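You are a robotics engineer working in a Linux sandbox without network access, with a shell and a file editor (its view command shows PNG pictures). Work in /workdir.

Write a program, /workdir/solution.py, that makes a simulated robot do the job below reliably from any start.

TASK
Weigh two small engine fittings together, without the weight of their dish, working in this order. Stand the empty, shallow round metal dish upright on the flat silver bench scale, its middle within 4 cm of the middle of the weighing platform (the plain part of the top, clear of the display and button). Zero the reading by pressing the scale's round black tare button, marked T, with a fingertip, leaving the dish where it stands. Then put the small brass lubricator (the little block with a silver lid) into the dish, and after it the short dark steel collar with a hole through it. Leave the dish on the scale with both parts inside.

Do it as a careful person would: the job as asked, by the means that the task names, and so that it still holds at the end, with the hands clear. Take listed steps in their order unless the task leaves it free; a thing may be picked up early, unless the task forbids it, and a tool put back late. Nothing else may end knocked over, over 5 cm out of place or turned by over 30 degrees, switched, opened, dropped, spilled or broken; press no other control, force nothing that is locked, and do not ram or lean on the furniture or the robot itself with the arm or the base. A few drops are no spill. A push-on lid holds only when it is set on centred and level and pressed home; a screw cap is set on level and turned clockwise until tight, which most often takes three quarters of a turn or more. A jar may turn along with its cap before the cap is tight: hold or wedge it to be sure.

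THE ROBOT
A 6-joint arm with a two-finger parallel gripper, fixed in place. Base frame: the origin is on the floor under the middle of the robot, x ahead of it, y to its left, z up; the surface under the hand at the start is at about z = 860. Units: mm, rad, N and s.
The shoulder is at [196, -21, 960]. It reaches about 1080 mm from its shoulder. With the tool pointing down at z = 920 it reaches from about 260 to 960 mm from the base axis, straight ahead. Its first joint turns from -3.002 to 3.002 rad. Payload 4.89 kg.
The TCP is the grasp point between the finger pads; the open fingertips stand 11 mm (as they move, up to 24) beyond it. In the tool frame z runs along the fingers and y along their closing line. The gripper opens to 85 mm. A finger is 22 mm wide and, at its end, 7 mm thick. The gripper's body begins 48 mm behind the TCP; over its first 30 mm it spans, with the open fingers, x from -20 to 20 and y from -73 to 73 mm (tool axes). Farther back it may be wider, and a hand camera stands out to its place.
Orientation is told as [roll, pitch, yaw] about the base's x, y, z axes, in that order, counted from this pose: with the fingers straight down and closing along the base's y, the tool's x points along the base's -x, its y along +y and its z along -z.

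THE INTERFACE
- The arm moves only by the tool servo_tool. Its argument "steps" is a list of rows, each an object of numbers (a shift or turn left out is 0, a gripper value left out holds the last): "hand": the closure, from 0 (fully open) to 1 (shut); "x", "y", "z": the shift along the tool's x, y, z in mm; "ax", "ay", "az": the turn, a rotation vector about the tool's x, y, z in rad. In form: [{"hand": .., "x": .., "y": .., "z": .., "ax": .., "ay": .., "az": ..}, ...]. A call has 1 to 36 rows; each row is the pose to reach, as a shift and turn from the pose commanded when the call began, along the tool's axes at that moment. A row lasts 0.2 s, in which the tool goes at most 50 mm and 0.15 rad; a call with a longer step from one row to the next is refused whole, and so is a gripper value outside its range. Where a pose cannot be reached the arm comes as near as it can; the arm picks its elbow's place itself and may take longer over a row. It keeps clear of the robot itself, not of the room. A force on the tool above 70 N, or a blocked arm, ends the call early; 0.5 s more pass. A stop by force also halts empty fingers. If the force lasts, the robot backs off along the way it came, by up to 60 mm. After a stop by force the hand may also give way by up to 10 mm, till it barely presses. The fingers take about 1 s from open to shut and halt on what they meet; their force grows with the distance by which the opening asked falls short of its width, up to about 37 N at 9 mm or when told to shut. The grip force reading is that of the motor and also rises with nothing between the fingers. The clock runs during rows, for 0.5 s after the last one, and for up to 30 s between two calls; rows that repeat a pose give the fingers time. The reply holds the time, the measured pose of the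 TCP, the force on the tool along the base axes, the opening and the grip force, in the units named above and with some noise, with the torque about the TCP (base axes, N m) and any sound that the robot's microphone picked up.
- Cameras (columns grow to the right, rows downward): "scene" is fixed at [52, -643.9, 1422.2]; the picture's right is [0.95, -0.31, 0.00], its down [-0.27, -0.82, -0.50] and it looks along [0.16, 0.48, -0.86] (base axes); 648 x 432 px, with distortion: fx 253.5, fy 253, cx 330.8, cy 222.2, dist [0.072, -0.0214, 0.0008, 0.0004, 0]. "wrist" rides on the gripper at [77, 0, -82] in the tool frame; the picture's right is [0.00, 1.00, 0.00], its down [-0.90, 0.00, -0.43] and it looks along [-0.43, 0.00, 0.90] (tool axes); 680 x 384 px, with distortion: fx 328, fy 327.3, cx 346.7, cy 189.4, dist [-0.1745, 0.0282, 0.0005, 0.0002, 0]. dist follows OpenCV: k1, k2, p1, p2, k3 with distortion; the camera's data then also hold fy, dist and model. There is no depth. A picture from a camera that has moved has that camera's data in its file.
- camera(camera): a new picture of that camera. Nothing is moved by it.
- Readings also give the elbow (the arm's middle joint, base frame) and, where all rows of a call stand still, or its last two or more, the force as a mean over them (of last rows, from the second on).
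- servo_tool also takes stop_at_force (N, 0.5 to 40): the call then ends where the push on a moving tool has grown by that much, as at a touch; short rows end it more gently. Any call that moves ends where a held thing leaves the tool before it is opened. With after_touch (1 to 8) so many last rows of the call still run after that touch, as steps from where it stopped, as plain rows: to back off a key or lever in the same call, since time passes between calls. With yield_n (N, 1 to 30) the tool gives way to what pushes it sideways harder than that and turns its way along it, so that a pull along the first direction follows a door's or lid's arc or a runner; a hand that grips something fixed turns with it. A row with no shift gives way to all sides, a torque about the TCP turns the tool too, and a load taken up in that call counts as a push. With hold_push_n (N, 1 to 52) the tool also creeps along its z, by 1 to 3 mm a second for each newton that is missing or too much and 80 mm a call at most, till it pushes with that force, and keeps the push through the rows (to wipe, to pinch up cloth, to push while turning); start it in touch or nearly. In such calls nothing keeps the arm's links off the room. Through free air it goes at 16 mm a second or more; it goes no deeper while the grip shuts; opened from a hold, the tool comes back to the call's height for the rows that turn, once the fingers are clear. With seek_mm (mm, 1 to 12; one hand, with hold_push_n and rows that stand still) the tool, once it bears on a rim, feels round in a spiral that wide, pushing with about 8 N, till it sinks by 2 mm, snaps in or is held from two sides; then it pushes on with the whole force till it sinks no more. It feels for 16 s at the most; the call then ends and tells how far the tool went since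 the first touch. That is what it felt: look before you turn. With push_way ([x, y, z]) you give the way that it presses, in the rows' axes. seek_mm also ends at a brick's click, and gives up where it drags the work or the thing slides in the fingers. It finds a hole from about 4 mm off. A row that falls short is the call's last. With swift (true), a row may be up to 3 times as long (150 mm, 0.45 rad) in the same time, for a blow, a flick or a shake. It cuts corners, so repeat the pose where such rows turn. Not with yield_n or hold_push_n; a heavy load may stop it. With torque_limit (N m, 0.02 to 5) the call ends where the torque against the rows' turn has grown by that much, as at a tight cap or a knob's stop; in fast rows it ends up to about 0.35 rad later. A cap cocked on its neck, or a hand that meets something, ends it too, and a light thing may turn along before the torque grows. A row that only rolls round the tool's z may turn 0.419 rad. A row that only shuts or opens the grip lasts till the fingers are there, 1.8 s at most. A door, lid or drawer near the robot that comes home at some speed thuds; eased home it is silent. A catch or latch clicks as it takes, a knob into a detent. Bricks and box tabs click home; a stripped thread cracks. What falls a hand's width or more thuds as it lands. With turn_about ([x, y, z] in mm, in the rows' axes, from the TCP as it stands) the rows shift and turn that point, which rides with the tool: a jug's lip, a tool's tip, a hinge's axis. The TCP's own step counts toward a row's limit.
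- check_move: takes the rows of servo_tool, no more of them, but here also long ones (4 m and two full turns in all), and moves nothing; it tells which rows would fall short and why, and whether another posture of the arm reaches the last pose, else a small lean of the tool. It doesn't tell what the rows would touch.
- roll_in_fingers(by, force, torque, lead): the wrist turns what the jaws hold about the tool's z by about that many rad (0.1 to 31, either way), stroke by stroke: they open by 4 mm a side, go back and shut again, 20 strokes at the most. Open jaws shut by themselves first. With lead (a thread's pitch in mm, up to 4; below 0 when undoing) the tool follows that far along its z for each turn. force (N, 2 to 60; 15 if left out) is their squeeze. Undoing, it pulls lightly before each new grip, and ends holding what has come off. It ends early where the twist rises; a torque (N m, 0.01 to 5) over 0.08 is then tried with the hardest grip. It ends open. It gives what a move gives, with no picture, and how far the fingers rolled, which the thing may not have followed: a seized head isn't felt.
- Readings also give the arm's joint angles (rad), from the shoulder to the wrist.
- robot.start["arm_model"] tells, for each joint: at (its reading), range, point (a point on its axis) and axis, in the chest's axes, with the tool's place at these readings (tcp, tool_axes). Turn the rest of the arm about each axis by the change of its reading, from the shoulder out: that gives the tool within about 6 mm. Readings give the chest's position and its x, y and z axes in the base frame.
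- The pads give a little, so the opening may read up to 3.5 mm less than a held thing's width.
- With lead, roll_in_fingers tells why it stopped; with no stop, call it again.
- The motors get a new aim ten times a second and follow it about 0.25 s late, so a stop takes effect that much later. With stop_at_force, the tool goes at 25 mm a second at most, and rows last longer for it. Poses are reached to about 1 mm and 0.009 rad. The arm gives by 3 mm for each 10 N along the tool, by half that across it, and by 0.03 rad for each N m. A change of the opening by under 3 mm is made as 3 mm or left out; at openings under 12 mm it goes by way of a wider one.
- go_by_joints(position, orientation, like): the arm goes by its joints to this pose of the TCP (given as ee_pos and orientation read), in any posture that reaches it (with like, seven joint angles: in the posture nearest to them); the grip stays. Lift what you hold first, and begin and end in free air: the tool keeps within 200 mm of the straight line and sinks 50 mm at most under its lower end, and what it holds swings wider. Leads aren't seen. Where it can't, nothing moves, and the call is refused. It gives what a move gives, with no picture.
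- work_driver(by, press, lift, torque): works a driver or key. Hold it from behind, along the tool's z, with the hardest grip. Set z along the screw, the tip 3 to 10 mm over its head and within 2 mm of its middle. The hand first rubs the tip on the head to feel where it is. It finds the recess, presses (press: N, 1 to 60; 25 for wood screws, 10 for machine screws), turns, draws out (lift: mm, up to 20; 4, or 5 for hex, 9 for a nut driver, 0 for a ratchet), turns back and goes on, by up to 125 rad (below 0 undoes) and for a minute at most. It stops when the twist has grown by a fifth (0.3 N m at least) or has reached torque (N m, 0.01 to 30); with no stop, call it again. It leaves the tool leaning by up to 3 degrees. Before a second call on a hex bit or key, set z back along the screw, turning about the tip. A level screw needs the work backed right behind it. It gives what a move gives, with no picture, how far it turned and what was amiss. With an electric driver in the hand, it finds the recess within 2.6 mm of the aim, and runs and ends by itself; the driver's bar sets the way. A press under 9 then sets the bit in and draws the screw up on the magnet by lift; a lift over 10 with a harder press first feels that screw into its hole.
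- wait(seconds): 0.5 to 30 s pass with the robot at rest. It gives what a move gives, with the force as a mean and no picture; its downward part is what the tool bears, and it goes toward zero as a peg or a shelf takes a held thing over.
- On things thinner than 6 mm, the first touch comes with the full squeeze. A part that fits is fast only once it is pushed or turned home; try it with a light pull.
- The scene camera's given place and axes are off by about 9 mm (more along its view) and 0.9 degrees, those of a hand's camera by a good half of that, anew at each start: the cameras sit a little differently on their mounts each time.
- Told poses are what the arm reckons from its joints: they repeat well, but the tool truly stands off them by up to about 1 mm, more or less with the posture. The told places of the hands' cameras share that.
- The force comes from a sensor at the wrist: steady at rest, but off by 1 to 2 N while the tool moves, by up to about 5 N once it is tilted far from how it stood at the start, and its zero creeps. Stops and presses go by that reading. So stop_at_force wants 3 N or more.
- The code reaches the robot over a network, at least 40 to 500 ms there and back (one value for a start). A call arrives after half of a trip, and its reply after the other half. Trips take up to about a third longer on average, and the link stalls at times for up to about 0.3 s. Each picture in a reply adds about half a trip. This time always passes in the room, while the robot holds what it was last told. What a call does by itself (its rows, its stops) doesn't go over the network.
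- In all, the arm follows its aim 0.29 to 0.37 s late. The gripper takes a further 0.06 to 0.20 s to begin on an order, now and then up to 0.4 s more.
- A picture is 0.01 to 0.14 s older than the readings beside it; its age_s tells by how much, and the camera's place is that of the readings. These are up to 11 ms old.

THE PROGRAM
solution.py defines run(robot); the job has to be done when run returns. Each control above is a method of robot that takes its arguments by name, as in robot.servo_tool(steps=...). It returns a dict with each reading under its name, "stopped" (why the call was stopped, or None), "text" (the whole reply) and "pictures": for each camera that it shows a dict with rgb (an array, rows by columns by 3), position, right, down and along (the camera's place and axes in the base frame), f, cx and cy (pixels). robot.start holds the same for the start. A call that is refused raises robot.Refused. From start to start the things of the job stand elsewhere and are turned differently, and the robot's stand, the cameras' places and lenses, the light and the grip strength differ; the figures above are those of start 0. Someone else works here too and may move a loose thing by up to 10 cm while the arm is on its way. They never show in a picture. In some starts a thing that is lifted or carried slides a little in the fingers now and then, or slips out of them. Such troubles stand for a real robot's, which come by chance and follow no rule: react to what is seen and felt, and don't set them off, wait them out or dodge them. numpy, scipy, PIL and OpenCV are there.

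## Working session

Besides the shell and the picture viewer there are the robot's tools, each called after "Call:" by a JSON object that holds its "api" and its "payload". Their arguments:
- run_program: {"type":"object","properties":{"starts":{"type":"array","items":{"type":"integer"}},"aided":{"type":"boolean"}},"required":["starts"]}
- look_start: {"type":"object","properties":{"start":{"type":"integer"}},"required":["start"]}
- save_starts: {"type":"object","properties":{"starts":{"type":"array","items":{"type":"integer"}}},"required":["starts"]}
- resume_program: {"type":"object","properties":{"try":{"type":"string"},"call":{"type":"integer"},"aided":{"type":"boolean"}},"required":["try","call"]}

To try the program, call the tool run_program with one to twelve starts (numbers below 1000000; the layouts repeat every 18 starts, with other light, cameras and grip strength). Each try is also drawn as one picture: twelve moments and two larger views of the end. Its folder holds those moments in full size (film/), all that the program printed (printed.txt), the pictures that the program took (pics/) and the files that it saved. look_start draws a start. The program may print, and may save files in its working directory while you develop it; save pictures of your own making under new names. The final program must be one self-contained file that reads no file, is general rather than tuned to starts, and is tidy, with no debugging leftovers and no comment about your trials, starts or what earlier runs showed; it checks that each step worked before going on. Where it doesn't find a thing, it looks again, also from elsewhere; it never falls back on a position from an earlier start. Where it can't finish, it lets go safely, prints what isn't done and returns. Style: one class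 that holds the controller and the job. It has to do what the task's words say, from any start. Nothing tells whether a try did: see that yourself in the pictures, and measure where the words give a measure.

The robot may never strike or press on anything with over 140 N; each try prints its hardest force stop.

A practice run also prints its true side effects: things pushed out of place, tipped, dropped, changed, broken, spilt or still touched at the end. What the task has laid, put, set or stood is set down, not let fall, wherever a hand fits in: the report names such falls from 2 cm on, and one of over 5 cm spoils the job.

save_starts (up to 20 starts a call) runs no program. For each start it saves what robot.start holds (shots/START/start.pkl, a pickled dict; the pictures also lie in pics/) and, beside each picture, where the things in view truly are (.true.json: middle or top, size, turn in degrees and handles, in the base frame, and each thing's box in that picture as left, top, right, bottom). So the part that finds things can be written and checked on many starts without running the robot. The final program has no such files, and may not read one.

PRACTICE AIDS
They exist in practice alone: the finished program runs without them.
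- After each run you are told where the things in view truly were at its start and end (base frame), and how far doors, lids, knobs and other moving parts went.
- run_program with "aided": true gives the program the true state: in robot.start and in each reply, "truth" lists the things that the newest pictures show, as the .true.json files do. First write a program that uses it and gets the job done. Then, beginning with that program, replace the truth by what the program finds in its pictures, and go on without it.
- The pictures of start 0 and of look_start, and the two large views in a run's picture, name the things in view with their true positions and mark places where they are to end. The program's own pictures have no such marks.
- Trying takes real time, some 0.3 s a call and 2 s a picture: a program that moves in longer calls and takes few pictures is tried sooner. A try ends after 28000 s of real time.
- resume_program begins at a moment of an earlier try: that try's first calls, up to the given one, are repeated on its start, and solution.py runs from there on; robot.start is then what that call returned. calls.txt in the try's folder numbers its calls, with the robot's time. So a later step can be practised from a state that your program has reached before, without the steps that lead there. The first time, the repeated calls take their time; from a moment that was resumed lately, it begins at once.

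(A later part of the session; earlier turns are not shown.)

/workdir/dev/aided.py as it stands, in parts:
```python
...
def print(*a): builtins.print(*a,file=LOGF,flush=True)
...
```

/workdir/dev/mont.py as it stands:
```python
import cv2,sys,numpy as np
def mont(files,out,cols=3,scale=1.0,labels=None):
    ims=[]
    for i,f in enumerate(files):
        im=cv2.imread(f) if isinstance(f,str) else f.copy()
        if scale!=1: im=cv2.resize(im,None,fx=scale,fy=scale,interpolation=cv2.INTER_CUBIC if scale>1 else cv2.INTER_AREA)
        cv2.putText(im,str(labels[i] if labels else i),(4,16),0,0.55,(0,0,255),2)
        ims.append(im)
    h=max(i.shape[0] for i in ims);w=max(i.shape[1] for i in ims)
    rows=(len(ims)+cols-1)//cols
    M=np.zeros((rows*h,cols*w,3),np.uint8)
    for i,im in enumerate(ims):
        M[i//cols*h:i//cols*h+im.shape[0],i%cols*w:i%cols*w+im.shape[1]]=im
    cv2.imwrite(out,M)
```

```bash
cd /workdir && sed -n 1,460p solution.py
```

```text
"""Weigh the brass lubricator and the steel collar together in a tared dish.

Everything is found with the wrist camera. Its pictures are redrawn as plan views at the height
of a thing's top, where that top has its true size and shape, and matched with a drawing of it.
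Lengths are in mm, angles in rad and places in the base frame. The hand's own frame has x along
its heading (the way its camera looks) and y along the closing line of the fingers.
"""
from types import SimpleNamespace as Record

import cv2
import numpy as np
from scipy.ndimage import distance_transform_edt, gaussian_filter1d, map_coordinates
from scipy.optimize import least_squares
from scipy.sparse import coo_matrix
from scipy.sparse.csgraph import dijkstra
from scipy.spatial.transform import Rotation


def unit(angle):
    return np.array([np.cos(angle), np.sin(angle)])


def bearing(xy):
    return np.arctan2(xy[1], xy[0])


def wrapped(angle):
    return (angle + np.pi) % (2 * np.pi) - np.pi


def distance(a, b):
    return np.linalg.norm(np.subtract(a, b), axis=-1)


def turned(points, angle):
    return np.asarray(points, float) @ np.array([unit(angle), unit(angle + np.pi / 2)])


def circle(radius, x=0, y=0):
    return radius * unit(np.linspace(0, 2 * np.pi, 48, endpoint=False)).T + (x, y)


def box(x0, x1, y0, y1, rounding=0):
    arc = rounding * unit(np.linspace(0, np.pi / 2, 7 if rounding else 1)).T
    x0, x1, y0, y1 = x0 + rounding, x1 - rounding, y0 + rounding, y1 - rounding
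    corners = [(x1, y1), (x0, y1), (x0, y0), (x1, y0)]
    return np.concatenate([turned(arc, k * np.pi / 2) + c for k, c in enumerate(corners)])


def drawing(height, edges, grey=(), brown=(), period=0.0, foot=None, width=0, grain=0.75,
            good=0.5, upright=True):
    """A thing's top as seen from above.

    edges are its lines, grey and brown its areas of bare steel and of brass, period is the turn
    after which it looks the same (0 if round), foot the room it takes, width what the jaws hold,
    grain the pixel size for matching and good the score from which a match counts.
    """
    radius = max(distance(line, 0).max() for line in edges)
    return Record(height=height, edges=edges, grey=grey, brown=brown, period=period,
                  foot=edges[0] if foot is None else foot, width=width, grain=grain, good=good,
                  upright=upright, radius=radius)


SCALE, BUTTON, DISH, LUBRICATOR, COLLAR = "scale", "tare button", "dish", "lubricator", "collar"

# In the scale's frame x runs from its display to its back; in the lubricator's, towards its pipe.
PAN_AT, DISPLAY_AT, BUTTON_AT = (18, 0), (-86, 0), (-86, -55)
SCALE_OUTLINE = box(-109, 109, -84, 84, 18)
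LID = [box(-14, -5, -12, 8.8), box(-2, 6, -12, 8)]
DRAWINGS = {
    SCALE: [drawing(18, [SCALE_OUTLINE, box(-98, -74, -30, 30), circle(9, *BUTTON_AT)],
                    grey=[box(-65, 100, -75, 75)], period=2 * np.pi, grain=1.7, good=0.55)],
    BUTTON: [drawing(3, [circle(9)], grey=[circle(8)], grain=0.5, good=0.65)],
    DISH: [drawing(35, [circle(44.3)], grey=[circle(41)], width=5, grain=0.9, good=0.52)],
    LUBRICATOR: [
        drawing(27, LID + [box(9, 15.5, -12, 12)], grey=LID, brown=[box(8, 15, -11, 11)],
                period=2 * np.pi, foot=box(-15, 23, -12, 12), width=24, good=0.48),
        drawing(28, [box(-14.5, 14.5, -12.2, 12.2)], brown=[box(-16, 16, -14, 14)],
                period=np.pi, foot=box(-16, 16, -14, 14), width=28, good=0.47, upright=False)],
    COLLAR: [
        drawing(23, [circle(14), circle(7)], grey=[circle(13), circle(8)], width=28, good=0.56),
        drawing(14, [box(-14, 14, -14, 14)], grey=[box(-11, 11, -11, 11)],
                period=np.pi / 2, width=28, good=0.47, upright=False)],
}

BENCH = 860.0                       # heights of the bench, the scale's top and the dish on it
PLATFORM = BENCH + DRAWINGS[SCALE][0].height
DISH_FLOOR = PLATFORM + 4
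DISH_RIM = PLATFORM + DRAWINGS[DISH][0].height
DISH_WALL, DISH_FLARE = 42.5, 0.085  # the wall's radius where it is pinched, and its slope
CENTRED = 22                        # the dish may stand this far from the platform's middle

TRAVEL = BENCH + 160                # height of the TCP for empty travel
LOW, OVER_RIM = BENCH + 40, DISH_RIM + 14   # heights for the underside of a carried thing
REACH = (300, 940)                  # distances from the base axis at which things are taken
FULL_OPENING = 85.0
TRIES = 12

# Looks at one place: the TCP's height, and how far it stands beyond that place.
CLOSE_LOOK, SCALE_LOOK, HIGH_LOOK = (TRAVEL, 10), (BENCH + 180, -32), (BENCH + 270, -20)

# Stations for looking over the bench: distance from the base axis, bearing in degrees, height.
SURVEY = [(480, -58, 1150), (480, -35, 1150), (480, -12, 1150),
          (680, -12, 1110), (680, -32, 1110), (680, -52, 1110)]
WIDE_SURVEY = ([(430, angle, 1190) for angle in range(-72, 29, 25)]
               + [(700, angle, 1130) for angle in range(18, -73, -18)])
MAP_CENTRE, MAP_HALF, MAP_CELL = np.array([500.0, -350.0]), 650, 2.5


class Weighing:
    """The controller and the job."""

    def __init__(self, robot):
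        self.robot = robot
        self.state = robot.start
        self.mount = np.zeros(6)    # how the wrist camera sits off its told pose: shift and turn
        self.bare = None            # map of where the bench top is free
        self.clutter = None         # map of the things that have no part in the job
        self.places = {}            # where each thing was last seen or let go
        self.upset = set()          # things that slipped or were pushed, and may have toppled
        self.blocked = []           # headings at which the fingers didn't get round the thing
        self.held = None
        self.scale = self.dish = self.reading = None
        self.contents = {}

    # ------------------------------------------------------------------ the job

    def run(self):
        steps = [("stand the dish on the scale", self.centre_dish),
                 ("zero the reading", self.tare),
                 ("put the lubricator into the dish", lambda: self.load(LUBRICATOR)),
                 ("put the collar into the dish", lambda: self.load(COLLAR))]
        try:
            self.prepare()
            while steps:
                steps[0][1]()
                print("Done:", steps.pop(0)[0])
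        except Exception as trouble:
            self.let_go_safely()
            print(f"Not done: {'; '.join(name for name, _ in steps)} ({trouble})")

    def prepare(self):
        """Look over the bench, calibrate the camera on it and note where the things are."""
        views = [self.make_view(self.state["pictures"]["wrist"])] + self.survey(SURVEY)
        if not self.calibrate(views):
            views += self.survey(WIDE_SURVEY)
            if not self.calibrate(views):
                raise RuntimeError("the bench top can't be made out")
        self.update_map(views)
        for name in (SCALE, DISH, LUBRICATOR, COLLAR):
            for xy in self.candidates(name, views, MAP_CENTRE, MAP_HALF)[:1]:
                self.places[name] = xy
        self.inspect()
        self.clutter = 1 - self.free_bench(self.places)

    def inspect(self):
        """Look at the scale: its place, its reading, the dish on it and the parts in that."""
        self.scale = self.find(SCALE)
        view = self.scale.view
        self.reading = self.read_display()
        self.dish = self.recognise(DISH, [view], self.on_scale(PAN_AT), 70, [PLATFORM])
        if self.dish:
            self.places[DISH] = self.dish.xy
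            for name, part in self.contents.items():
                seen = self.recognise(name, [view], self.dish.xy, 32, [DISH_FLOOR])
                self.contents[name] = seen or part
                self.places[name] = self.contents[name].xy

    def centre_dish(self):
        """See to it that the dish stands in the middle of the platform."""
        for _ in range(TRIES):
            if self.dish and distance(self.dish.xy, self.on_scale(PAN_AT)) < CENTRED:
                return
            if self.pick(self.find(DISH)) and self.stand_on_scale():
                self.inspect()
        raise RuntimeError("the dish isn't on the middle of the platform")

    def tare(self):
        for force in (10, 14, 22, 32):
            pressed = self.press_button(force)
            self.inspect()
            self.centre_dish()
            if pressed and self.shows_zero(self.reading):
                return
        raise RuntimeError("the display doesn't show zero")

    def load(self, name):
        """Put a part into the dish, and see that the scale has taken its weight."""
        before, self.blocked = self.reading, []
        for _ in range(TRIES):
            part = self.fallen_on_scale(name, before) or self.find(name)
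            if not self.lies_well(part):
                part = self.put_into_dish() if self.pick(part) else None
            if part:
                self.contents[name] = part
                self.inspect()
                self.centre_dish()
                if self.differs(before, self.reading):
                    return
                del self.contents[name]
        raise RuntimeError(f"the {name} isn't in the dish")

    def fallen_on_scale(self, name, before):
        """A part that was lost near the dish, if the display shows that the scale bears it."""
        if name not in self.upset or distance(self.places[name], self.dish.xy) > 110:
            return None
        self.inspect()
        self.centre_dish()
        if not self.differs(before, self.reading):
            return None

        # Two views tell whether it lies low, or is perched on the rim or on the other part.
        views = [self.scale.view, self.look_at(self.dish.xy, *CLOSE_LOOK, 0.6)]
        part = self.recognise(name, views, self.scale.xy, 135, [PLATFORM + 2, DISH_RIM - 4])
        if not part:
            print(f"The {name} is on the scale but not beside the dish: it lies askew inside")
            shape = DRAWINGS[name][-1]
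            part = self.match(shape, views, self.dish.xy, 28, DISH_FLOOR, shape.grain)[0]
            part.name, part.view = name, views[-1]
        self.places[name] = part.xy
        return part

    def on_scale(self, spot):
        return self.scale.xy + turned(spot, self.scale.yaw)

    def lies_well(self, part):
        """Whether a part is in the dish already, with room left for what is to follow."""
        if distance(part.xy, self.dish.xy) > 32 or part.base > DISH_RIM - 10:
            return False
        return part.name == COLLAR or self.spot_beside(part).gap > -2 or len(self.blocked) > 3

    # ------------------------------------------------------------------ handling

    def pick(self, thing):
        """Take a thing that has just been found, and lift it. False if that didn't work."""
        grasp = min(self.grasps(thing), key=lambda g: g.cost)
        self.move([*grasp.xy, thing.base + 90], grasp.yaw, grasp.lean, opening=grasp.opening)
        view = self.snap()
        if not self.still_there(thing, view, 22, 0.8):
            return False
        rises = np.arange(-2, 23, 2) if thing.drawing.upright else [0]
        thing = self.refine(thing, [thing.view, view], rises, 14)
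        grasp = min(self.grasps(thing), key=lambda g: abs(g.yaw - grasp.yaw)
                    + distance(g.xy, grasp.xy) / 100)
        loose = thing.name != DISH and distance(thing.xy, self.dish.xy) > DISH_WALL
        cramped = loose and thing.name in self.upset and grasp.room < 1
        if cramped or not self.reach_down(thing, grasp):
            if cramped or loose and len(self.blocked) > 1:
                self.drag_clear(thing)
            return False
        if thing.drawing.upright and not self.still_there(thing, self.snap(), 6, 0.55):
            return False

        self.grip(0)
        width = self.state["grip_width"]
        if width < 1.5 or abs(width - thing.drawing.width) > (4 if thing.drawing.upright else 12):
            self.grip(grasp.opening)
            self.upset.add(thing.name)
            return False
        self.blocked = []
        offset = turned(thing.xy - self.tcp[:2], -self.yaw)
        if thing.name != DISH:
            offset[1] = 0
        self.held = Record(thing=thing, offset=offset, turn=thing.yaw - self.yaw, width=width,
                           drop=self.tcp[2] - thing.base, lean=grasp.lean, yaw=self.yaw)
        self.move([*self.tcp[:2], max(LOW, thing.base + 20) + self.held.drop], lean=grasp.lean,
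                  step=15)
        return self.still_held()

    def grasps(self, thing):
        """The ways to take a thing; the cheapest has room for the fingers and the camera."""
        ahead, shape = bearing(thing.xy), thing.drawing
        if thing.name == DISH:
            opening = 30
            ways = [(thing.xy + DISH_WALL * unit(yaw + side * np.pi / 2), yaw, -side * DISH_FLARE)
                    for yaw in ahead + np.arange(-6, 7) * np.pi / 12 for side in (1, -1)]
        else:
            opening = shape.width + (14 if shape.upright else 22)
            pitch = np.pi / (2 if not shape.upright else 1 if shape.period else 12)
            ways = [(thing.xy, ahead + wrapped(yaw - ahead), 0.0)
                    for yaw in thing.yaw + np.arange(0, 2 * np.pi, pitch)]
        room = self.room_around(thing)
        finger = box(-11, 11, opening / 2, opening / 2 + 14)
        options = []
        for xy, yaw, lean in ways:
            twist = abs(yaw - ahead)
            fingers = self.on_map(room, xy + turned(np.vstack([finger, -finger]), yaw)).min()
            camera = self.on_map(room, xy + turned([(-80, 0)], yaw)).min()
            failures = sum(abs(np.sin(yaw - heading)) < 0.3 for heading in self.blocked)
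            cost = (2 * twist + 100 * (twist > 2.4) + max(distance(xy, 0) - REACH[1] + 40, 0)
                    + 20 * (fingers < 1) - min(fingers, 14) + 25 * failures
                    + 0.1 * max(50 - camera, 0) * (1 - np.cos(twist)))
            options.append(Record(xy=xy, yaw=yaw, lean=lean, opening=opening, room=fingers,
                                  cost=cost))
        return options

    def reach_down(self, thing, grasp):
        """Lower the open fingers round a thing. False if they met something on the way."""
        depth = 15 if thing.name == DISH else 6 if thing.drawing.upright else 4
        height = thing.base + depth + self.tip_reach(thing.drawing.width)
        self.move([*grasp.xy, thing.base + 72], grasp.yaw, grasp.lean)
        self.move([*grasp.xy, height], grasp.yaw, grasp.lean, step=4, touch=5)
        if self.tcp[2] > height + 6:
            self.blocked.append(grasp.yaw)
        return self.tcp[2] <= height + 6

    def drag_clear(self, part):
        """Draw a part out of a tight place, with the shut fingertips pressed on its top."""
        around = part.xy + circle(35)
        goal = around[self.on_map(self.room_around(part), around).argmax()]
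        spot = part.xy + 0.12 * (goal - part.xy)
        top = part.base + max(part.drawing.height, part.drawing.width) + self.tip_reach(0)
        self.move([*self.tcp[:2], top + 30], step=20)
        self.grip(0)
        self.move([*spot, top + 30])
        touched = not self.move([*spot, top - 12], step=1.5, touch=5)
        if touched and self.tcp[2] < top + 5:
            self.move([*goal, self.tcp[2] - 1.5], step=5)
            self.places[part.name] = goal
            self.upset.add(part.name)

    def held_at(self):
        return self.tcp[:2] + turned(self.held.offset, self.yaw)

    def still_held(self):
        """Whether the held thing is still in the fingers; if not, note where it was lost."""
        if self.state["grip_width"] > max(1.5, self.held.width - 10):
            return True
        name = self.held.thing.name
        print(f"The {name} slipped out of the fingers")
        self.places[name] = self.held_at()
        self.upset.add(name)
        self.held = None
        return False

    def carry(self, goal, yaw, height=LOW):
        """Bring the held thing over goal, no lower than height. False if it was lost."""
        held = self.held
        level = max(self.tcp[2], height + held.drop)
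        route = self.route(self.held_at(), goal)
        poses = [[*(xy - turned(held.offset, angle)), level, angle, held.lean]
                 for xy, angle in zip(route, np.linspace(self.yaw, yaw, len(route)))]
        self.follow(poses, step=26)
        if not self.still_held():
            # The arm runs on a little after a loss, so the thing lies farther back on the way.
            stop = self.places[held.thing.name]
            self.places[held.thing.name] = route[np.argmax(distance(route, stop) < 55)]
            return False
        if distance(self.tcp, poses[-1][:3]) > 15:
            raise RuntimeError(f"the {held.thing.name} couldn't be carried all the way")
        return True

    def set_down(self, xy, floor):
        """Lower the held thing at xy till it touches the floor there, and let it go."""
        held = self.held
        over = [*(xy - turned(held.offset, self.yaw)), self.tcp[2]]
        self.move(over, lean=held.lean, step=10)
        if not self.still_held():
            return False
        touched = self.lower_onto(floor)
        if not self.still_held():
            return False
        if not touched or self.tcp[2] - held.drop > floor + 14:
            self.move(over, lean=held.lean, step=10)
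            self.still_held()
            return False
        self.release()
        return True

    def lower_onto(self, floor):
        """Sink slowly till the held thing or a fingertip touches. False if nothing did."""
        lowest = floor + self.tip_reach(self.held.width) - 3
        return not self.move([*self.tcp[:2], lowest], lean=self.held.lean, step=1.7, touch=4)

    def release(self):
        self.places[self.held.thing.name] = self.held_at()
        held, self.held = self.held, None
        self.grip(held.width + (14 if held.thing.name == DISH else 7))
        self.move(self.tcp + (0, 0, 45), lean=held.lean, step=12)

    def put_back(self):
        """Return the held thing to where it was taken."""
        thing = self.held.thing
        if self.carry(thing.xy, self.held.yaw) and not self.set_down(thing.xy, thing.base):
            if self.held:
                raise RuntimeError(f"there is no place to set the {thing.name} down")

    def stand_on_scale(self):
        """Set the held dish on the platform. False if it was lost on the way."""
        pan = self.on_scale(PAN_AT)
        if not self.carry(pan, bearing(pan)):
            return False
        if self.still_there(self.scale, self.snap(), 12, 0.6):
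            self.set_down(pan, PLATFORM)
        if self.held:
            self.put_back()
        return True

    def put_into_dish(self):
        """Set the held part in the dish. Gives it as it then lies, or None."""
        held, ahead = self.held, bearing(self.dish.xy)
        if held.thing.name == LUBRICATOR:
            yaw = ahead + np.copysign(np.pi / 2, self.yaw - ahead)
            offset = np.copysign(15, np.cos(held.turn)) * unit(yaw)
        else:
            offset = self.spot_beside(self.contents[LUBRICATOR]).offset
            ways = [wrapped(bearing(offset) - ahead + half) for half in (0, np.pi)]
            yaw = ahead + min(ways, key=lambda a: abs(ahead + a - self.yaw) + 9 * (abs(a) > 2))
        # The part stays low till it is over the scale, and rises only beside the dish.
        beside = self.dish.xy + 88 * unit(self.scale.yaw + np.radians(150))
        if distance(self.held_at(), beside) < distance(self.held_at(), self.dish.xy) - 40:
            self.carry(beside, yaw)
        if not (self.held and self.carry(self.dish.xy + offset, yaw, OVER_RIM)):
            return None
        dish = self.still_there(self.dish, self.snap(), 10, 0.7)
        if dish and self.set_down(dish.xy + offset, DISH_FLOOR):
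            return Record(name=held.thing.name, drawing=held.thing.drawing,
                          xy=dish.xy + offset, yaw=yaw + held.turn)
        if self.held:
            self.put_back()
            self.inspect()
            self.centre_dish()
        return None

    def spot_beside(self, part):
        """The place in the dish where the collar and the fingers best clear a part and the wall."""
        foot = (part.xy - self.dish.xy + turned(part.drawing.foot, part.yaw)).astype(np.float32)
        spots = []
        for angle in np.arange(0, 2 * np.pi, np.pi / 36):
            for out in np.arange(14, 23.1, 0.5):
                discs = turned([(out, 0), (out, 22), (out, -22)], angle)
                gaps = [-cv2.pointPolygonTest(foot, tuple(centre), True) - radius
                        for centre, radius in zip(discs, (14, 11, 11))]
                gap = min(*gaps, 22 - out)
                spots.append(Record(offset=discs[0], gap=gap, merit=gap + 0.1 * min(gaps[1:])))
        return max(spots, key=lambda spot: spot.merit)

    def press_button(self, force):
        """Press the tare button with the shut fingertips. False if it wasn't there."""
        xy = self.on_scale(BUTTON_AT)
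        top = PLATFORM + DRAWINGS[BUTTON][0].height + self.tip_reach(0)
        self.travel([*xy, top + 45], bearing(xy), opening=0)
        button = self.recognise(BUTTON, [self.snap()], xy, 12, [PLATFORM])
        if not button:
            return False
        self.move([*button.xy, top + 7], step=5, touch=5)
        touched = not self.move([*button.xy, top - 4 - force / 2], step=1, touch=force)
        self.move([*button.xy, top + 45], step=20)
        return touched

    def let_go_safely(self):
        """Set down whatever is held right where it is, and take the hand clear."""
        try:
            if self.held:
                self.lower_onto(BENCH)
                self.release()
            self.travel([*(self.tcp[:2] - 40 * unit(bearing(self.tcp))), TRAVEL], self.yaw)
        except (RuntimeError, self.robot.Refused) as trouble:
            print("The hand couldn't be taken clear:", trouble)
```

```bash
cd /workdir && sed -n 460,920p solution.py
```

```text
    # ------------------------------------------------------------------ motion

    @property
    def tcp(self):
        return np.array(self.state["ee_pos"], float)

    @property
    def yaw(self):
        ahead = bearing(self.tcp)
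        return ahead + wrapped(self.state["orientation"][2] - ahead)

    @staticmethod
    def tool_axes(orientation):
        return Rotation.from_euler("xyz", orientation).as_matrix() @ np.diag([-1.0, 1.0, -1.0])

    @staticmethod
    def tip_reach(opening):
        """How far the fingertips stand beyond the TCP."""
        return 24 - 13 * (max(opening, 0) / FULL_OPENING) ** 2.2

    def grip(self, opening):
        self.state = self.robot.servo_tool(steps=[{"hand": 1 - opening / FULL_OPENING}] * 2)

    def move(self, xyz, yaw=None, lean=0.0, **options):
        return self.follow([[*xyz, self.yaw if yaw is None else yaw, lean]], **options)

    def travel(self, xyz, yaw, opening=FULL_OPENING):
        """Take the empty hand up, then across, then down to xyz."""
        if self.tcp[2] < BENCH + 85:
            self.move([*self.tcp[:2], BENCH + 90], lean=self.state["orientation"][0], step=20)
        poses = []
        if self.tcp[2] < TRAVEL - 10:
            poses.append([*(self.tcp[:2] - 30 * unit(bearing(self.tcp))), TRAVEL, self.yaw, 0])
        if xyz[2] < TRAVEL - 10:
            poses.append([*xyz[:2], TRAVEL, yaw, 0])
        self.follow(poses + [[*xyz, yaw, 0]], opening=opening)

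    def follow(self, poses, step=45, opening=None, touch=None):
        """Go through poses (x, y, z, yaw, lean), by step mm a row at most, easing in and out.

        With touch, the move ends at that force. True if it ran to its end.
        """
        path = np.array([[*self.tcp, self.yaw, self.state["orientation"][0]], *poses], float)
        legs = np.diff(path, axis=0)
        effort = np.max([distance(legs[:, :3], 0) / step, distance(legs[:, 3:], 0) / 0.135], 0)
        along = np.r_[0, np.cumsum(effort + 1e-9)]
        count = int(np.ceil(along[-1])) + 2
        pace = np.minimum(np.minimum(np.arange(1, count + 1), np.arange(count, 0, -1)), 3)
        marks = np.r_[np.cumsum(pace) / pace.sum(), 1] * along[-1]
        todo = np.array([np.interp(marks, along, column) for column in path.T]).T
        options = {"stop_at_force": touch} if touch else {}
        while len(todo):
            axes, rows = self.tool_axes(self.state["orientation"]), []
            for *xyz, yaw, lean in todo[:36]:
                if abs(yaw - self.yaw) > 3:
                    break
                turn = Rotation.from_matrix(axes.T @ self.tool_axes([lean, 0, yaw])).as_rotvec()
                values = np.r_[axes.T @ (xyz - self.tcp), turn].tolist()
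                rows.append(dict(zip(("x", "y", "z", "ax", "ay", "az"), values)))
                if opening is not None:
                    rows[-1]["hand"] = 1 - opening / FULL_OPENING
            self.state = self.robot.servo_tool(steps=rows, **options)
            if self.state["stopped"]:
                return False
            todo = todo[len(rows):]
        return True

    # ------------------------------------------------------------------ the map of the bench

    def update_map(self, views):
        """Enter what the views show of the bench top, where they show it well."""
        fields, weight = self.evidence(views, MAP_CENTRE, BENCH + 20, MAP_HALF, MAP_CELL)
        bare = fields[..., 3] > 0.5
        self.bare = bare if self.bare is None else np.where(weight > 0.6, bare, self.bare)

    @staticmethod
    def cells(xy):
        return (np.asarray(xy) - MAP_CENTRE + MAP_HALF) / MAP_CELL

    def on_map(self, grid, points):
        return map_coordinates(grid, self.cells(points).T[::-1], order=1, mode="nearest")

    def fill(self, grid, outline, value):
        cv2.fillPoly(grid, [np.round(self.cells(outline)).astype(np.int32)], int(value))

    def free_bench(self, places):
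        """The map of the bare bench, as it would be without the scale and the things at places."""
        free = cv2.morphologyEx(self.bare.astype(np.uint8), cv2.MORPH_CLOSE, np.ones((3, 3)))
        self.fill(free, self.on_scale(box(-118, 118, -93, 93, 18)), True)
        for name in places.keys() - {SCALE}:
            self.fill(free, circle(DRAWINGS[name][0].radius + 8, *places[name]), True)
        return free

    def room_around(self, thing):
        """For each cell of the map, the distance to the nearest thing in the way of this one."""
        free = self.free_bench({thing.name: thing.xy})
        above_scale = bool(self.held) or thing.name == DISH or thing.base > BENCH + 9
        self.fill(free, self.on_scale(SCALE_OUTLINE), above_scale)
        self.fill(free, self.on_scale(circle(12, *BUTTON_AT)), False)
        perched = not self.held and thing.base > DISH_RIM - 10
        for name in (DISH, LUBRICATOR, COLLAR):
            if name != thing.name and name in self.places and not perched:
                place = self.places[name]
                self.fill(free, circle(DRAWINGS[name][0].radius + 1, *place), False)
                if name == DISH and distance(thing.xy, place) < DISH_WALL:
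                    self.fill(free, circle(DISH_WALL, *place), True)
        return distance_transform_edt(free) * MAP_CELL

    def route(self, start, goal):
        """A smooth way for the held thing that keeps off other things and the bench's edge."""
        if distance(start, goal) < 120:
            return np.linspace(start, goal, 10)
        stride, thing = 4, self.held.thing
        room = self.room_around(thing)[::stride, ::stride]
        cost = 1 + 30 * np.clip(1 - room / (thing.drawing.radius + 40), 0, 1).ravel() ** 2
        index = np.arange(room.size).reshape(room.shape)
        links = [(index[:, :-1], index[:, 1:], 1), (index[:-1], index[1:], 1),
                 (index[:-1, :-1], index[1:, 1:], 2 ** 0.5),
                 (index[:-1, 1:], index[1:, :-1], 2 ** 0.5)]
        a, b, length = np.hstack([[i.ravel(), j.ravel(), np.full(i.size, n)] for i, j, n in links])
        a, b = a.astype(int), b.astype(int)
        graph = coo_matrix((length * (cost[a] + cost[b]), (a, b)), (room.size, room.size))
        ends = np.clip(np.round(self.cells([start, goal]) / stride), 0, len(room) - 1).astype(int)
        first, last = index[ends[:, 1], ends[:, 0]]
        onward = dijkstra(graph, directed=False, indices=last, return_predecessors=True)[1]
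        nodes = [first]
        while nodes[-1] != last:
            nodes.append(onward[nodes[-1]])
        way = np.array(np.divmod(nodes, len(room))[::-1], float).T * stride * MAP_CELL
        way = gaussian_filter1d(way + MAP_CENTRE - MAP_HALF, 2, axis=0, mode="nearest")
        return way + np.linspace(start - way[0], goal - way[-1], len(way))

    # ------------------------------------------------------------------ finding things

    def survey(self, stations):
        views = []
        for out, angle, height in stations:
            self.travel([*(out * unit(np.radians(angle))), height], np.radians(angle))
            views.append(self.snap())
        return views

    def look_at(self, xy, height, beyond, twist=0.0):
        """A view from that height, with the TCP so far beyond xy along the hand's heading."""
        yaw = bearing(xy) + twist
        spot = xy + beyond * unit(yaw)
        farthest = 860 - 0.8 * (height - BENCH - 180)
        self.travel([*(spot * min(1, farthest / distance(spot, 0))), height], yaw)
        view = self.snap()
        self.update_map([view])
        return view

    def find(self, name):
        """Find a thing by a close look at one likely place after another."""
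        for guess in self.guesses(name):
            if name == SCALE:
                view, bases = self.look_at(guess, *SCALE_LOOK), [BENCH]
            else:
                view, bases = self.look_at(guess, *CLOSE_LOOK), [BENCH, PLATFORM + 2]
            thing = self.recognise(name, [view], guess, 110, bases)
            if thing:
                self.places[name] = thing.xy
                return thing
        raise RuntimeError(f"the {name} can't be found")

    def guesses(self, name):
        """Likely places of a thing: the last known, those around it, then the whole bench."""
        if name in self.places:
            last = self.places[name]
            yield last
            views = [self.look_at(last, *HIGH_LOOK, twist) for twist in (0.5, -0.5)]
            yield from self.candidates(name, views, last, 260)
        for stations in (SURVEY, WIDE_SURVEY):
            yield from self.candidates(name, self.survey(stations), MAP_CENTRE, MAP_HALF)

    def drawings(self, name):
        return [shape for shape in DRAWINGS[name] if shape.upright or name in self.upset]

    def plausible(self, name, match):
        """Whether a match stands at the height of what is under it, and isn't some other thing."""
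        if name in (SCALE, BUTTON) or not self.scale:
            return True
        outline = self.on_scale(SCALE_OUTLINE).astype(np.float32)
        inside = cv2.pointPolygonTest(outline, tuple(match.xy), True)
        if (inside if match.base < BENCH + 9 else -inside) > 8:
            return False
        others = [self.places[other] for other in self.places.keys() - {name, SCALE, DISH}]
        return match.drawing.upright or (self.on_map(self.clutter, [match.xy])[0] < 0.5
                                         and all(distance(match.xy, xy) > 16 for xy in others))

    def candidates(self, name, views, centre, radius):
        """The places within reach where far views best match a thing."""
        bases = [BENCH, PLATFORM + 2] if self.scale and name != SCALE else [BENCH]
        found = [match for shape in self.drawings(name) for base in bases
                 for match in self.match(shape, views, centre, radius, base, 1.7 * shape.grain, 12)
                 if match.score > 0.55 * shape.good and self.plausible(name, match)
                 and REACH[0] < distance(match.xy, 0) < REACH[1]]
        places = []
        for match in sorted(found, key=lambda m: -m.score / m.drawing.good):
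            if all(distance(match.xy, other) > 40 for other in places):
                places.append(match.xy)
        return places[:3]

    def recognise(self, name, views, centre, radius, bases):
        """The thing as close views show it near centre, on one of these heights, or None."""
        for shape in self.drawings(name):
            found = [match for base in bases
                     for match in self.match(shape, views, centre, radius, base, shape.grain, 6)
                     if match.score > 0 and self.plausible(name, match)]
            if found:
                best = max(found, key=lambda match: match.score)
                best.name = name
                best = self.refine(best, views, [0], 3)
                if best.score > shape.good:
                    return best
        return None

    def refine(self, thing, views, rises, radius):
        """The best fine match near a known one; with two views, rises settles its height too."""
        shape = thing.drawing
        swing = np.linspace(-3, 3, 9) * shape.grain / shape.radius if shape.period else 0
        best = max((self.match(shape, views, thing.xy, radius, thing.base + rise,
                               0.66 * shape.grain, yaws=np.atleast_1d(thing.yaw + swing))[0]
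                    for rise in rises), key=lambda match: match.score)
        best.name, best.view, best.base = thing.name, views[-1], max(best.base, BENCH)
        return best

    def still_there(self, thing, view, radius, share):
        """The thing again, if a view in which the hand may hide part of it shows it in place."""
        again = self.refine(thing, [view], [0], radius)
        return again if again.score > share * thing.drawing.good else None

    def match(self, shape, views, centre, radius, base, cell, count=1, yaws=None):
        """The best matches of a drawing within radius of centre, for a thing standing on base."""
        if yaws is None:
            yaws = np.arange(0, shape.period or 1e-6, 3.5 * cell / shape.radius)
        fields, weight = self.evidence(views, centre, base + shape.height,
                                       radius + shape.radius + 3 * cell, cell)
        seen = (weight > 0).astype(np.float32)

        def total(layer, kernel):
            return cv2.filter2D(np.ascontiguousarray(layer), -1, kernel,
                                borderType=cv2.BORDER_CONSTANT)

        best, best_yaw = np.zeros_like(seen), np.full_like(seen, yaws[0])
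        for yaw in yaws:
            cosine, sine, lines, *areas = self.kernels(shape, yaw, cell)
            score = total(fields[..., 0], cosine) + total(fields[..., 1], sine)
            score /= np.maximum(total(seen, lines), 0.6)
            for layer, area in zip((2, 3), areas):
                if area.any():
                    score *= total(fields[..., layer], area) / np.maximum(total(seen, area), 0.6)
            best_yaw[score > best] = yaw
            best = np.maximum(best, score)
        offsets = self.grid(len(best) // 2 * cell, cell)
        best[distance(offsets, 0) > radius] = -1
        matches = []
        for _ in range(count):
            peak = np.unravel_index(best.argmax(), best.shape)
            matches.append(Record(drawing=shape, score=float(best[peak]), base=base,
                                  xy=centre + offsets[peak], yaw=float(best_yaw[peak])))
            best[distance(offsets, offsets[peak]) < 18] = -1
        return matches

    @staticmethod
    def kernels(shape, yaw, cell):
        """A drawing as filters: its lines' doubled directions, its lines and its two areas."""
        half = int(shape.radius / cell) + 3
        kernels = np.zeros((5, 2 * half + 1, 2 * half + 1), np.float32)
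        for line in shape.edges:
            corners = turned(line, yaw) / cell + half
            for start, run in zip(corners, np.roll(corners, -1, axis=0) - corners):
                length = distance(run, 0)
                count = int(2 * length) + 1
                points = start + np.outer((np.arange(count) + 0.5) / count, run)
                x, y = np.round(points).astype(int).T
                for kernel, value in zip(kernels, [*-unit(2 * bearing(run)), 1]):
                    np.add.at(kernel, (y, x), value * length / count)
        kernels[:3] /= kernels[2].sum()
        for kernel, area in zip(kernels[3:], (shape.grey, shape.brown)):
            if area:
                cv2.fillPoly(kernel, [np.round(turned(outline, yaw) / cell + half).astype(np.int32)
                                      for outline in area], 1.0)
                kernel /= kernel.sum()
        return kernels

    def evidence(self, views, centre, height, half, cell):
        """Edge directions, greyness and brownness in a level plane, as a mean over the views."""
        points = centre + self.grid(half, cell)
        fields, weights = 0, 0
        for view in views:
            layers, weight = self.plan_view(view, points, height)
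            dx, dy = (cv2.Sobel(layers[..., :3], -1, k, 1 - k, scale=1 / (8 * cell))
                      for k in (1, 0))
            xx, yy, xy = (cv2.GaussianBlur((a * b).mean(-1), (0, 0), max(0.6 / cell, 0.6))
                          for a, b in ((dx, dx), (dy, dy), (dx, dy)))
            strength = xx + yy + 0.033 ** 2
            fields += weight[..., None] * np.dstack([(xx - yy) / strength, 2 * xy / strength,
                                                     layers[..., 3:]])
            weights += weight
        return fields / (weights[..., None] + 1e-6), weights

    # ------------------------------------------------------------------ the display

    def read_display(self):
        """The display's ink, from 0 to 1, laid out as it is read. Glare is avoided from aside."""
        across, up = np.meshgrid(np.arange(28, -28, -0.33), np.arange(11, -11, -0.33))
        points = self.on_scale(np.dstack([up, across]) + DISPLAY_AT)
        readings = []
        for twist in (0, 0.9, -0.9):
            view = self.look_at(self.scale.xy, *SCALE_LOOK, twist) if twist else self.scale.view
            light = np.exp(self.plan_view(view, points, PLATFORM)[0][..., 1])
            paper, black = np.percentile(light, [75, 1])
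            ink = np.clip((paper - light) / max(paper - black, 0.1 * paper), 0, 1)
            readings.append(Record(ink=ink.astype(np.float32), contrast=1 - black / paper))
            if readings[-1].contrast > 0.35:
                break
        return max(readings, key=lambda reading: reading.contrast).ink

    @staticmethod
    def shows_zero(reading):
        """Whether the reading is one digit and the unit, that digit a single tall ring."""
        outlines, family = cv2.findContours((reading > 0.5).astype(np.uint8), cv2.RETR_CCOMP,
                                            cv2.CHAIN_APPROX_SIMPLE)
        boxes = [cv2.boundingRect(outline) for outline in outlines]
        signs = sorted((i for i, rect in enumerate(boxes)
                        if family[0, i, 3] < 0 and rect[2] * rect[3] > 100), key=boxes.__getitem__)
        if len(signs) != 2:
            return False
        _, _, width, height = boxes[signs[0]]
        holes = [rect for i, rect in enumerate(boxes) if family[0, i, 3] == signs[0]]
        return width < height and any(hole[3] > 0.5 * height for hole in holes)

    @staticmethod
    def differs(before, after):
        likeness = cv2.matchTemplate(np.pad(after, 6), before, cv2.TM_CCOEFF_NORMED)
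        return likeness.max() < 0.9

    # ------------------------------------------------------------------ the camera

    def snap(self):
        return self.make_view(self.robot.camera(camera="wrist")["pictures"]["wrist"])

    def make_view(self, picture):
        """A picture with its camera's data, its pixels clear of the hand and its colour layers."""
        axes = np.array([picture["right"], picture["down"], picture["along"]]).T
        view = Record(rgb=np.ascontiguousarray(picture["rgb"]),
                      position=np.array(picture["position"], float),
                      axes=Rotation.from_matrix(axes).as_matrix(),
                      lens=np.array([[picture["f"], 0, picture["cx"]],
                                     [0, picture["fy"], picture["cy"]], [0, 0, 1]]),
                      dist=np.array(picture["dist"], float))
        view.clear = self.clear_of_hand(view)

        # The dark grey hand is the reference for the white balance.
        light = np.log(cv2.GaussianBlur(view.rgb.astype(np.float32), (0, 0), 0.6) + 8)
        hand = light[(view.clear == 0) & (view.rgb.max(axis=2) < 100)]
        if len(hand):
            light -= np.median(hand - hand.mean(axis=1, keepdims=True), axis=0)
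        red, green, blue = np.moveaxis(light, -1, 0)
        warmth = red - blue
        plain = np.clip(1.5 - abs(green - 0.55 * red - 0.45 * blue) / 0.08, 0, 1)
        grey = plain * np.interp(warmth, [-0.25, -0.15, 0.2, 0.32], [0, 1, 1, 0])
        brown = plain * np.interp(warmth, [0.18, 0.3], [0, 1])
        view.layers = np.dstack([light, grey, brown]).astype(np.float32)
        return view

    def clear_of_hand(self, view):
        """A mask of the pixels that the fingers and their links leave free."""
        inner, tip = self.state["grip_width"] / 2, self.tip_reach(self.state["grip_width"])
        finger = [(inner, tip), (inner + 7, tip), (inner + 12, tip - 11), (inner + 12, tip - 38),
                  (inner, tip - 38)]
        links = [(inner, tip - 37), (inner + 29, tip - 41), (max(inner + 40, 66), -58),
                 (max(inner - 30, 0), -60)]
        axes = self.tool_axes(self.state["orientation"])
        clear = np.full(view.rgb.shape[:2], 255, np.uint8)
        for side in (1, -1):
            for part, half in ((finger, 11), (links, 14)):
                corners = np.array([(x, side * y, z) for y, z in part for x in (half, -half)])
                pixels = np.round(self.project(view, self.tcp + corners @ axes.T))
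                cv2.fillConvexPoly(clear, cv2.convexHull(pixels.astype(np.int32)), 0)
        return cv2.erode(clear, np.ones((3, 3)), iterations=5 if self.mount.any() else 22)

    @staticmethod
    def camera_pose(view, mount):
        return (view.position + view.axes @ mount[:3],
                view.axes @ Rotation.from_rotvec(mount[3:]).as_matrix())

    def project(self, view, points):
        position, axes = self.camera_pose(view, self.mount)
        x, y, depth = np.moveaxis((points - position) @ axes, -1, 0)
        x, y = (np.clip(value / np.maximum(depth, 1), -3, 3) for value in (x, y))
        k1, k2, p1, p2, k3 = view.dist
        r2 = np.minimum(x * x + y * y, 4)
        radial = 1 + r2 * (k1 + r2 * (k2 + r2 * k3))
        bent = np.stack([x * radial + 2 * p1 * x * y + p2 * (r2 + 2 * x * x),
                         y * radial + 2 * p2 * x * y + p1 * (r2 + 2 * y * y)], -1)
        return bent * np.diag(view.lens)[:2] + view.lens[:2, 2]

    @staticmethod
    def grid(half, cell):
        ticks = np.arange(-round(half / cell), round(half / cell) + 1) * cell
        return np.dstack(np.meshgrid(ticks, ticks))

    def plan_view(self, view, points, height):
        """A view's layers at these points of a level plane, and how finely it sees each."""
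        points = np.dstack([points, np.full(points.shape[:2], height)])
        pixels = self.project(view, points).astype(np.float32)
        rays = points - self.camera_pose(view, self.mount)[0]
        weight = 1e5 * abs(rays[..., 2]) / distance(rays, 0) ** 3
        weight *= cv2.remap(view.clear, pixels, None, cv2.INTER_NEAREST) > 0
        layers = cv2.remap(view.layers, pixels, None, cv2.INTER_LINEAR,
                           borderMode=cv2.BORDER_REPLICATE)
        return layers, weight.astype(np.float32)

    def calibrate(self, views):
        """Find the camera's mount for which the views agree on the marks of the bench top."""
        def on_bench(view, rays, mount):
            position, axes = self.camera_pose(view, mount)
            rays = rays @ axes.T
            return position[:2] + rays[:, :2] * (BENCH - position[2]) / rays[:, 2:]

        sift, marks, pairs = cv2.SIFT_create(900, contrastThreshold=0.01), [], []
        for view in views:
            wood = view.clear * (view.layers[..., 4] > 0.5)
            points, looks = sift.detectAndCompute(cv2.cvtColor(view.rgb, cv2.COLOR_RGB2GRAY), wood)
            if len(points) < 10:
                continue
            pixels = np.array([[point.pt] for point in points])
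            rays = cv2.undistortPointsIter(pixels, view.lens, view.dist, None, None, (3, 30, 1e-7))
            rays = np.c_[rays[:, 0], np.ones(len(rays))]
            for other, other_rays, other_looks in marks:
                alike = [a for a, b in cv2.BFMatcher().knnMatch(looks, other_looks, k=2)
                         if a.distance < 0.75 * b.distance]
                here = rays[[match.queryIdx for match in alike]]
                there = other_rays[[match.trainIdx for match in alike]]
                near = distance(on_bench(view, here, self.mount),
                                on_bench(other, there, self.mount)) < 30
                pairs.append((view, here[near], other, there[near]))
            marks.append((view, rays, looks))

        spread = np.array([3, 3, 6, 0.007, 0.007, 0.007])

        def misfit(mount):
            return np.concatenate([mount / spread] + [
                (on_bench(a, here, mount) - on_bench(b, there, mount)).ravel()
                for a, here, b, there in pairs])

        mount = least_squares(misfit, self.mount, loss="soft_l1", f_scale=4, x_scale=spread).x
        fit = least_squares(misfit, mount, loss="cauchy", f_scale=0.7, x_scale=spread)
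        if np.sum(abs(fit.fun) < 1) < 200 or np.any(abs(fit.x) > 6 * spread):
            return False
        self.mount = fit.x
        return True


def run(robot):
    Weighing(robot).run()
```

```bash
cd /workdir && cat > dev/ends.py <<'E'
import sys,glob,os
sys.path.insert(0,'/workdir/dev')
from mont import mont
runs=sorted(glob.glob('/workdir/runs/'+sys.argv[1]+'_*'))
files=[sorted(glob.glob(r+'/pics/*_wrist.png'))[-1] for r in runs]
mont(files,'/workdir/dev/a.png',3,0.9,[os.path.basename(r) for r in runs])
for r in runs:
    print(os.path.basename(r), open(r+'/printed.txt').read().replace('\n',' | '))
E
python3 dev/ends.py 015
```

```text
015_start1008 Done: stand the dish on the scale | Done: zero the reading | Done: put the lubricator into the dish | Done: put the collar into the dish | 
015_start1009 Done: stand the dish on the scale | Done: zero the reading | The lubricator slipped out of the fingers | Done: put the lubricator into the dish | Done: put the collar into the dish | 
015_start1010 Done: stand the dish on the scale | Done: zero the reading | Done: put the lubricator into the dish | The collar slipped out of the fingers | Done: put the collar into the dish | 
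015_start1011 Done: stand the dish on the scale | Done: zero the reading | Done: put the lubricator into the dish | The collar slipped out of the fingers | Done: put the collar into the dish | 
015_start1012 Done: stand the dish on the scale | Done: zero the reading | The lubricator slipped out of the fingers | Done: put the lubricator into the dish | Done: put the collar into the dish | 
015_start1013 Done: stand the dish on the scale | Done: zero the reading | Done: put the lubricator into the dish | Done: put the collar into the dish | 
015_start1014 Done: stand the dish on the scale | Done: zero the reading | Done: put the lubricator into the dish | Done: put the collar into the dish | 
015_start1015 Done: stand the dish on the scale | Done: zero the reading | Done: put the lubricator into the dish | Done: put the collar into the dish | 
015_start1016 Done: stand the dish on the scale | Done: zero the reading | Done: put the lubricator into the dish | Done: put the collar into the dish | 
```

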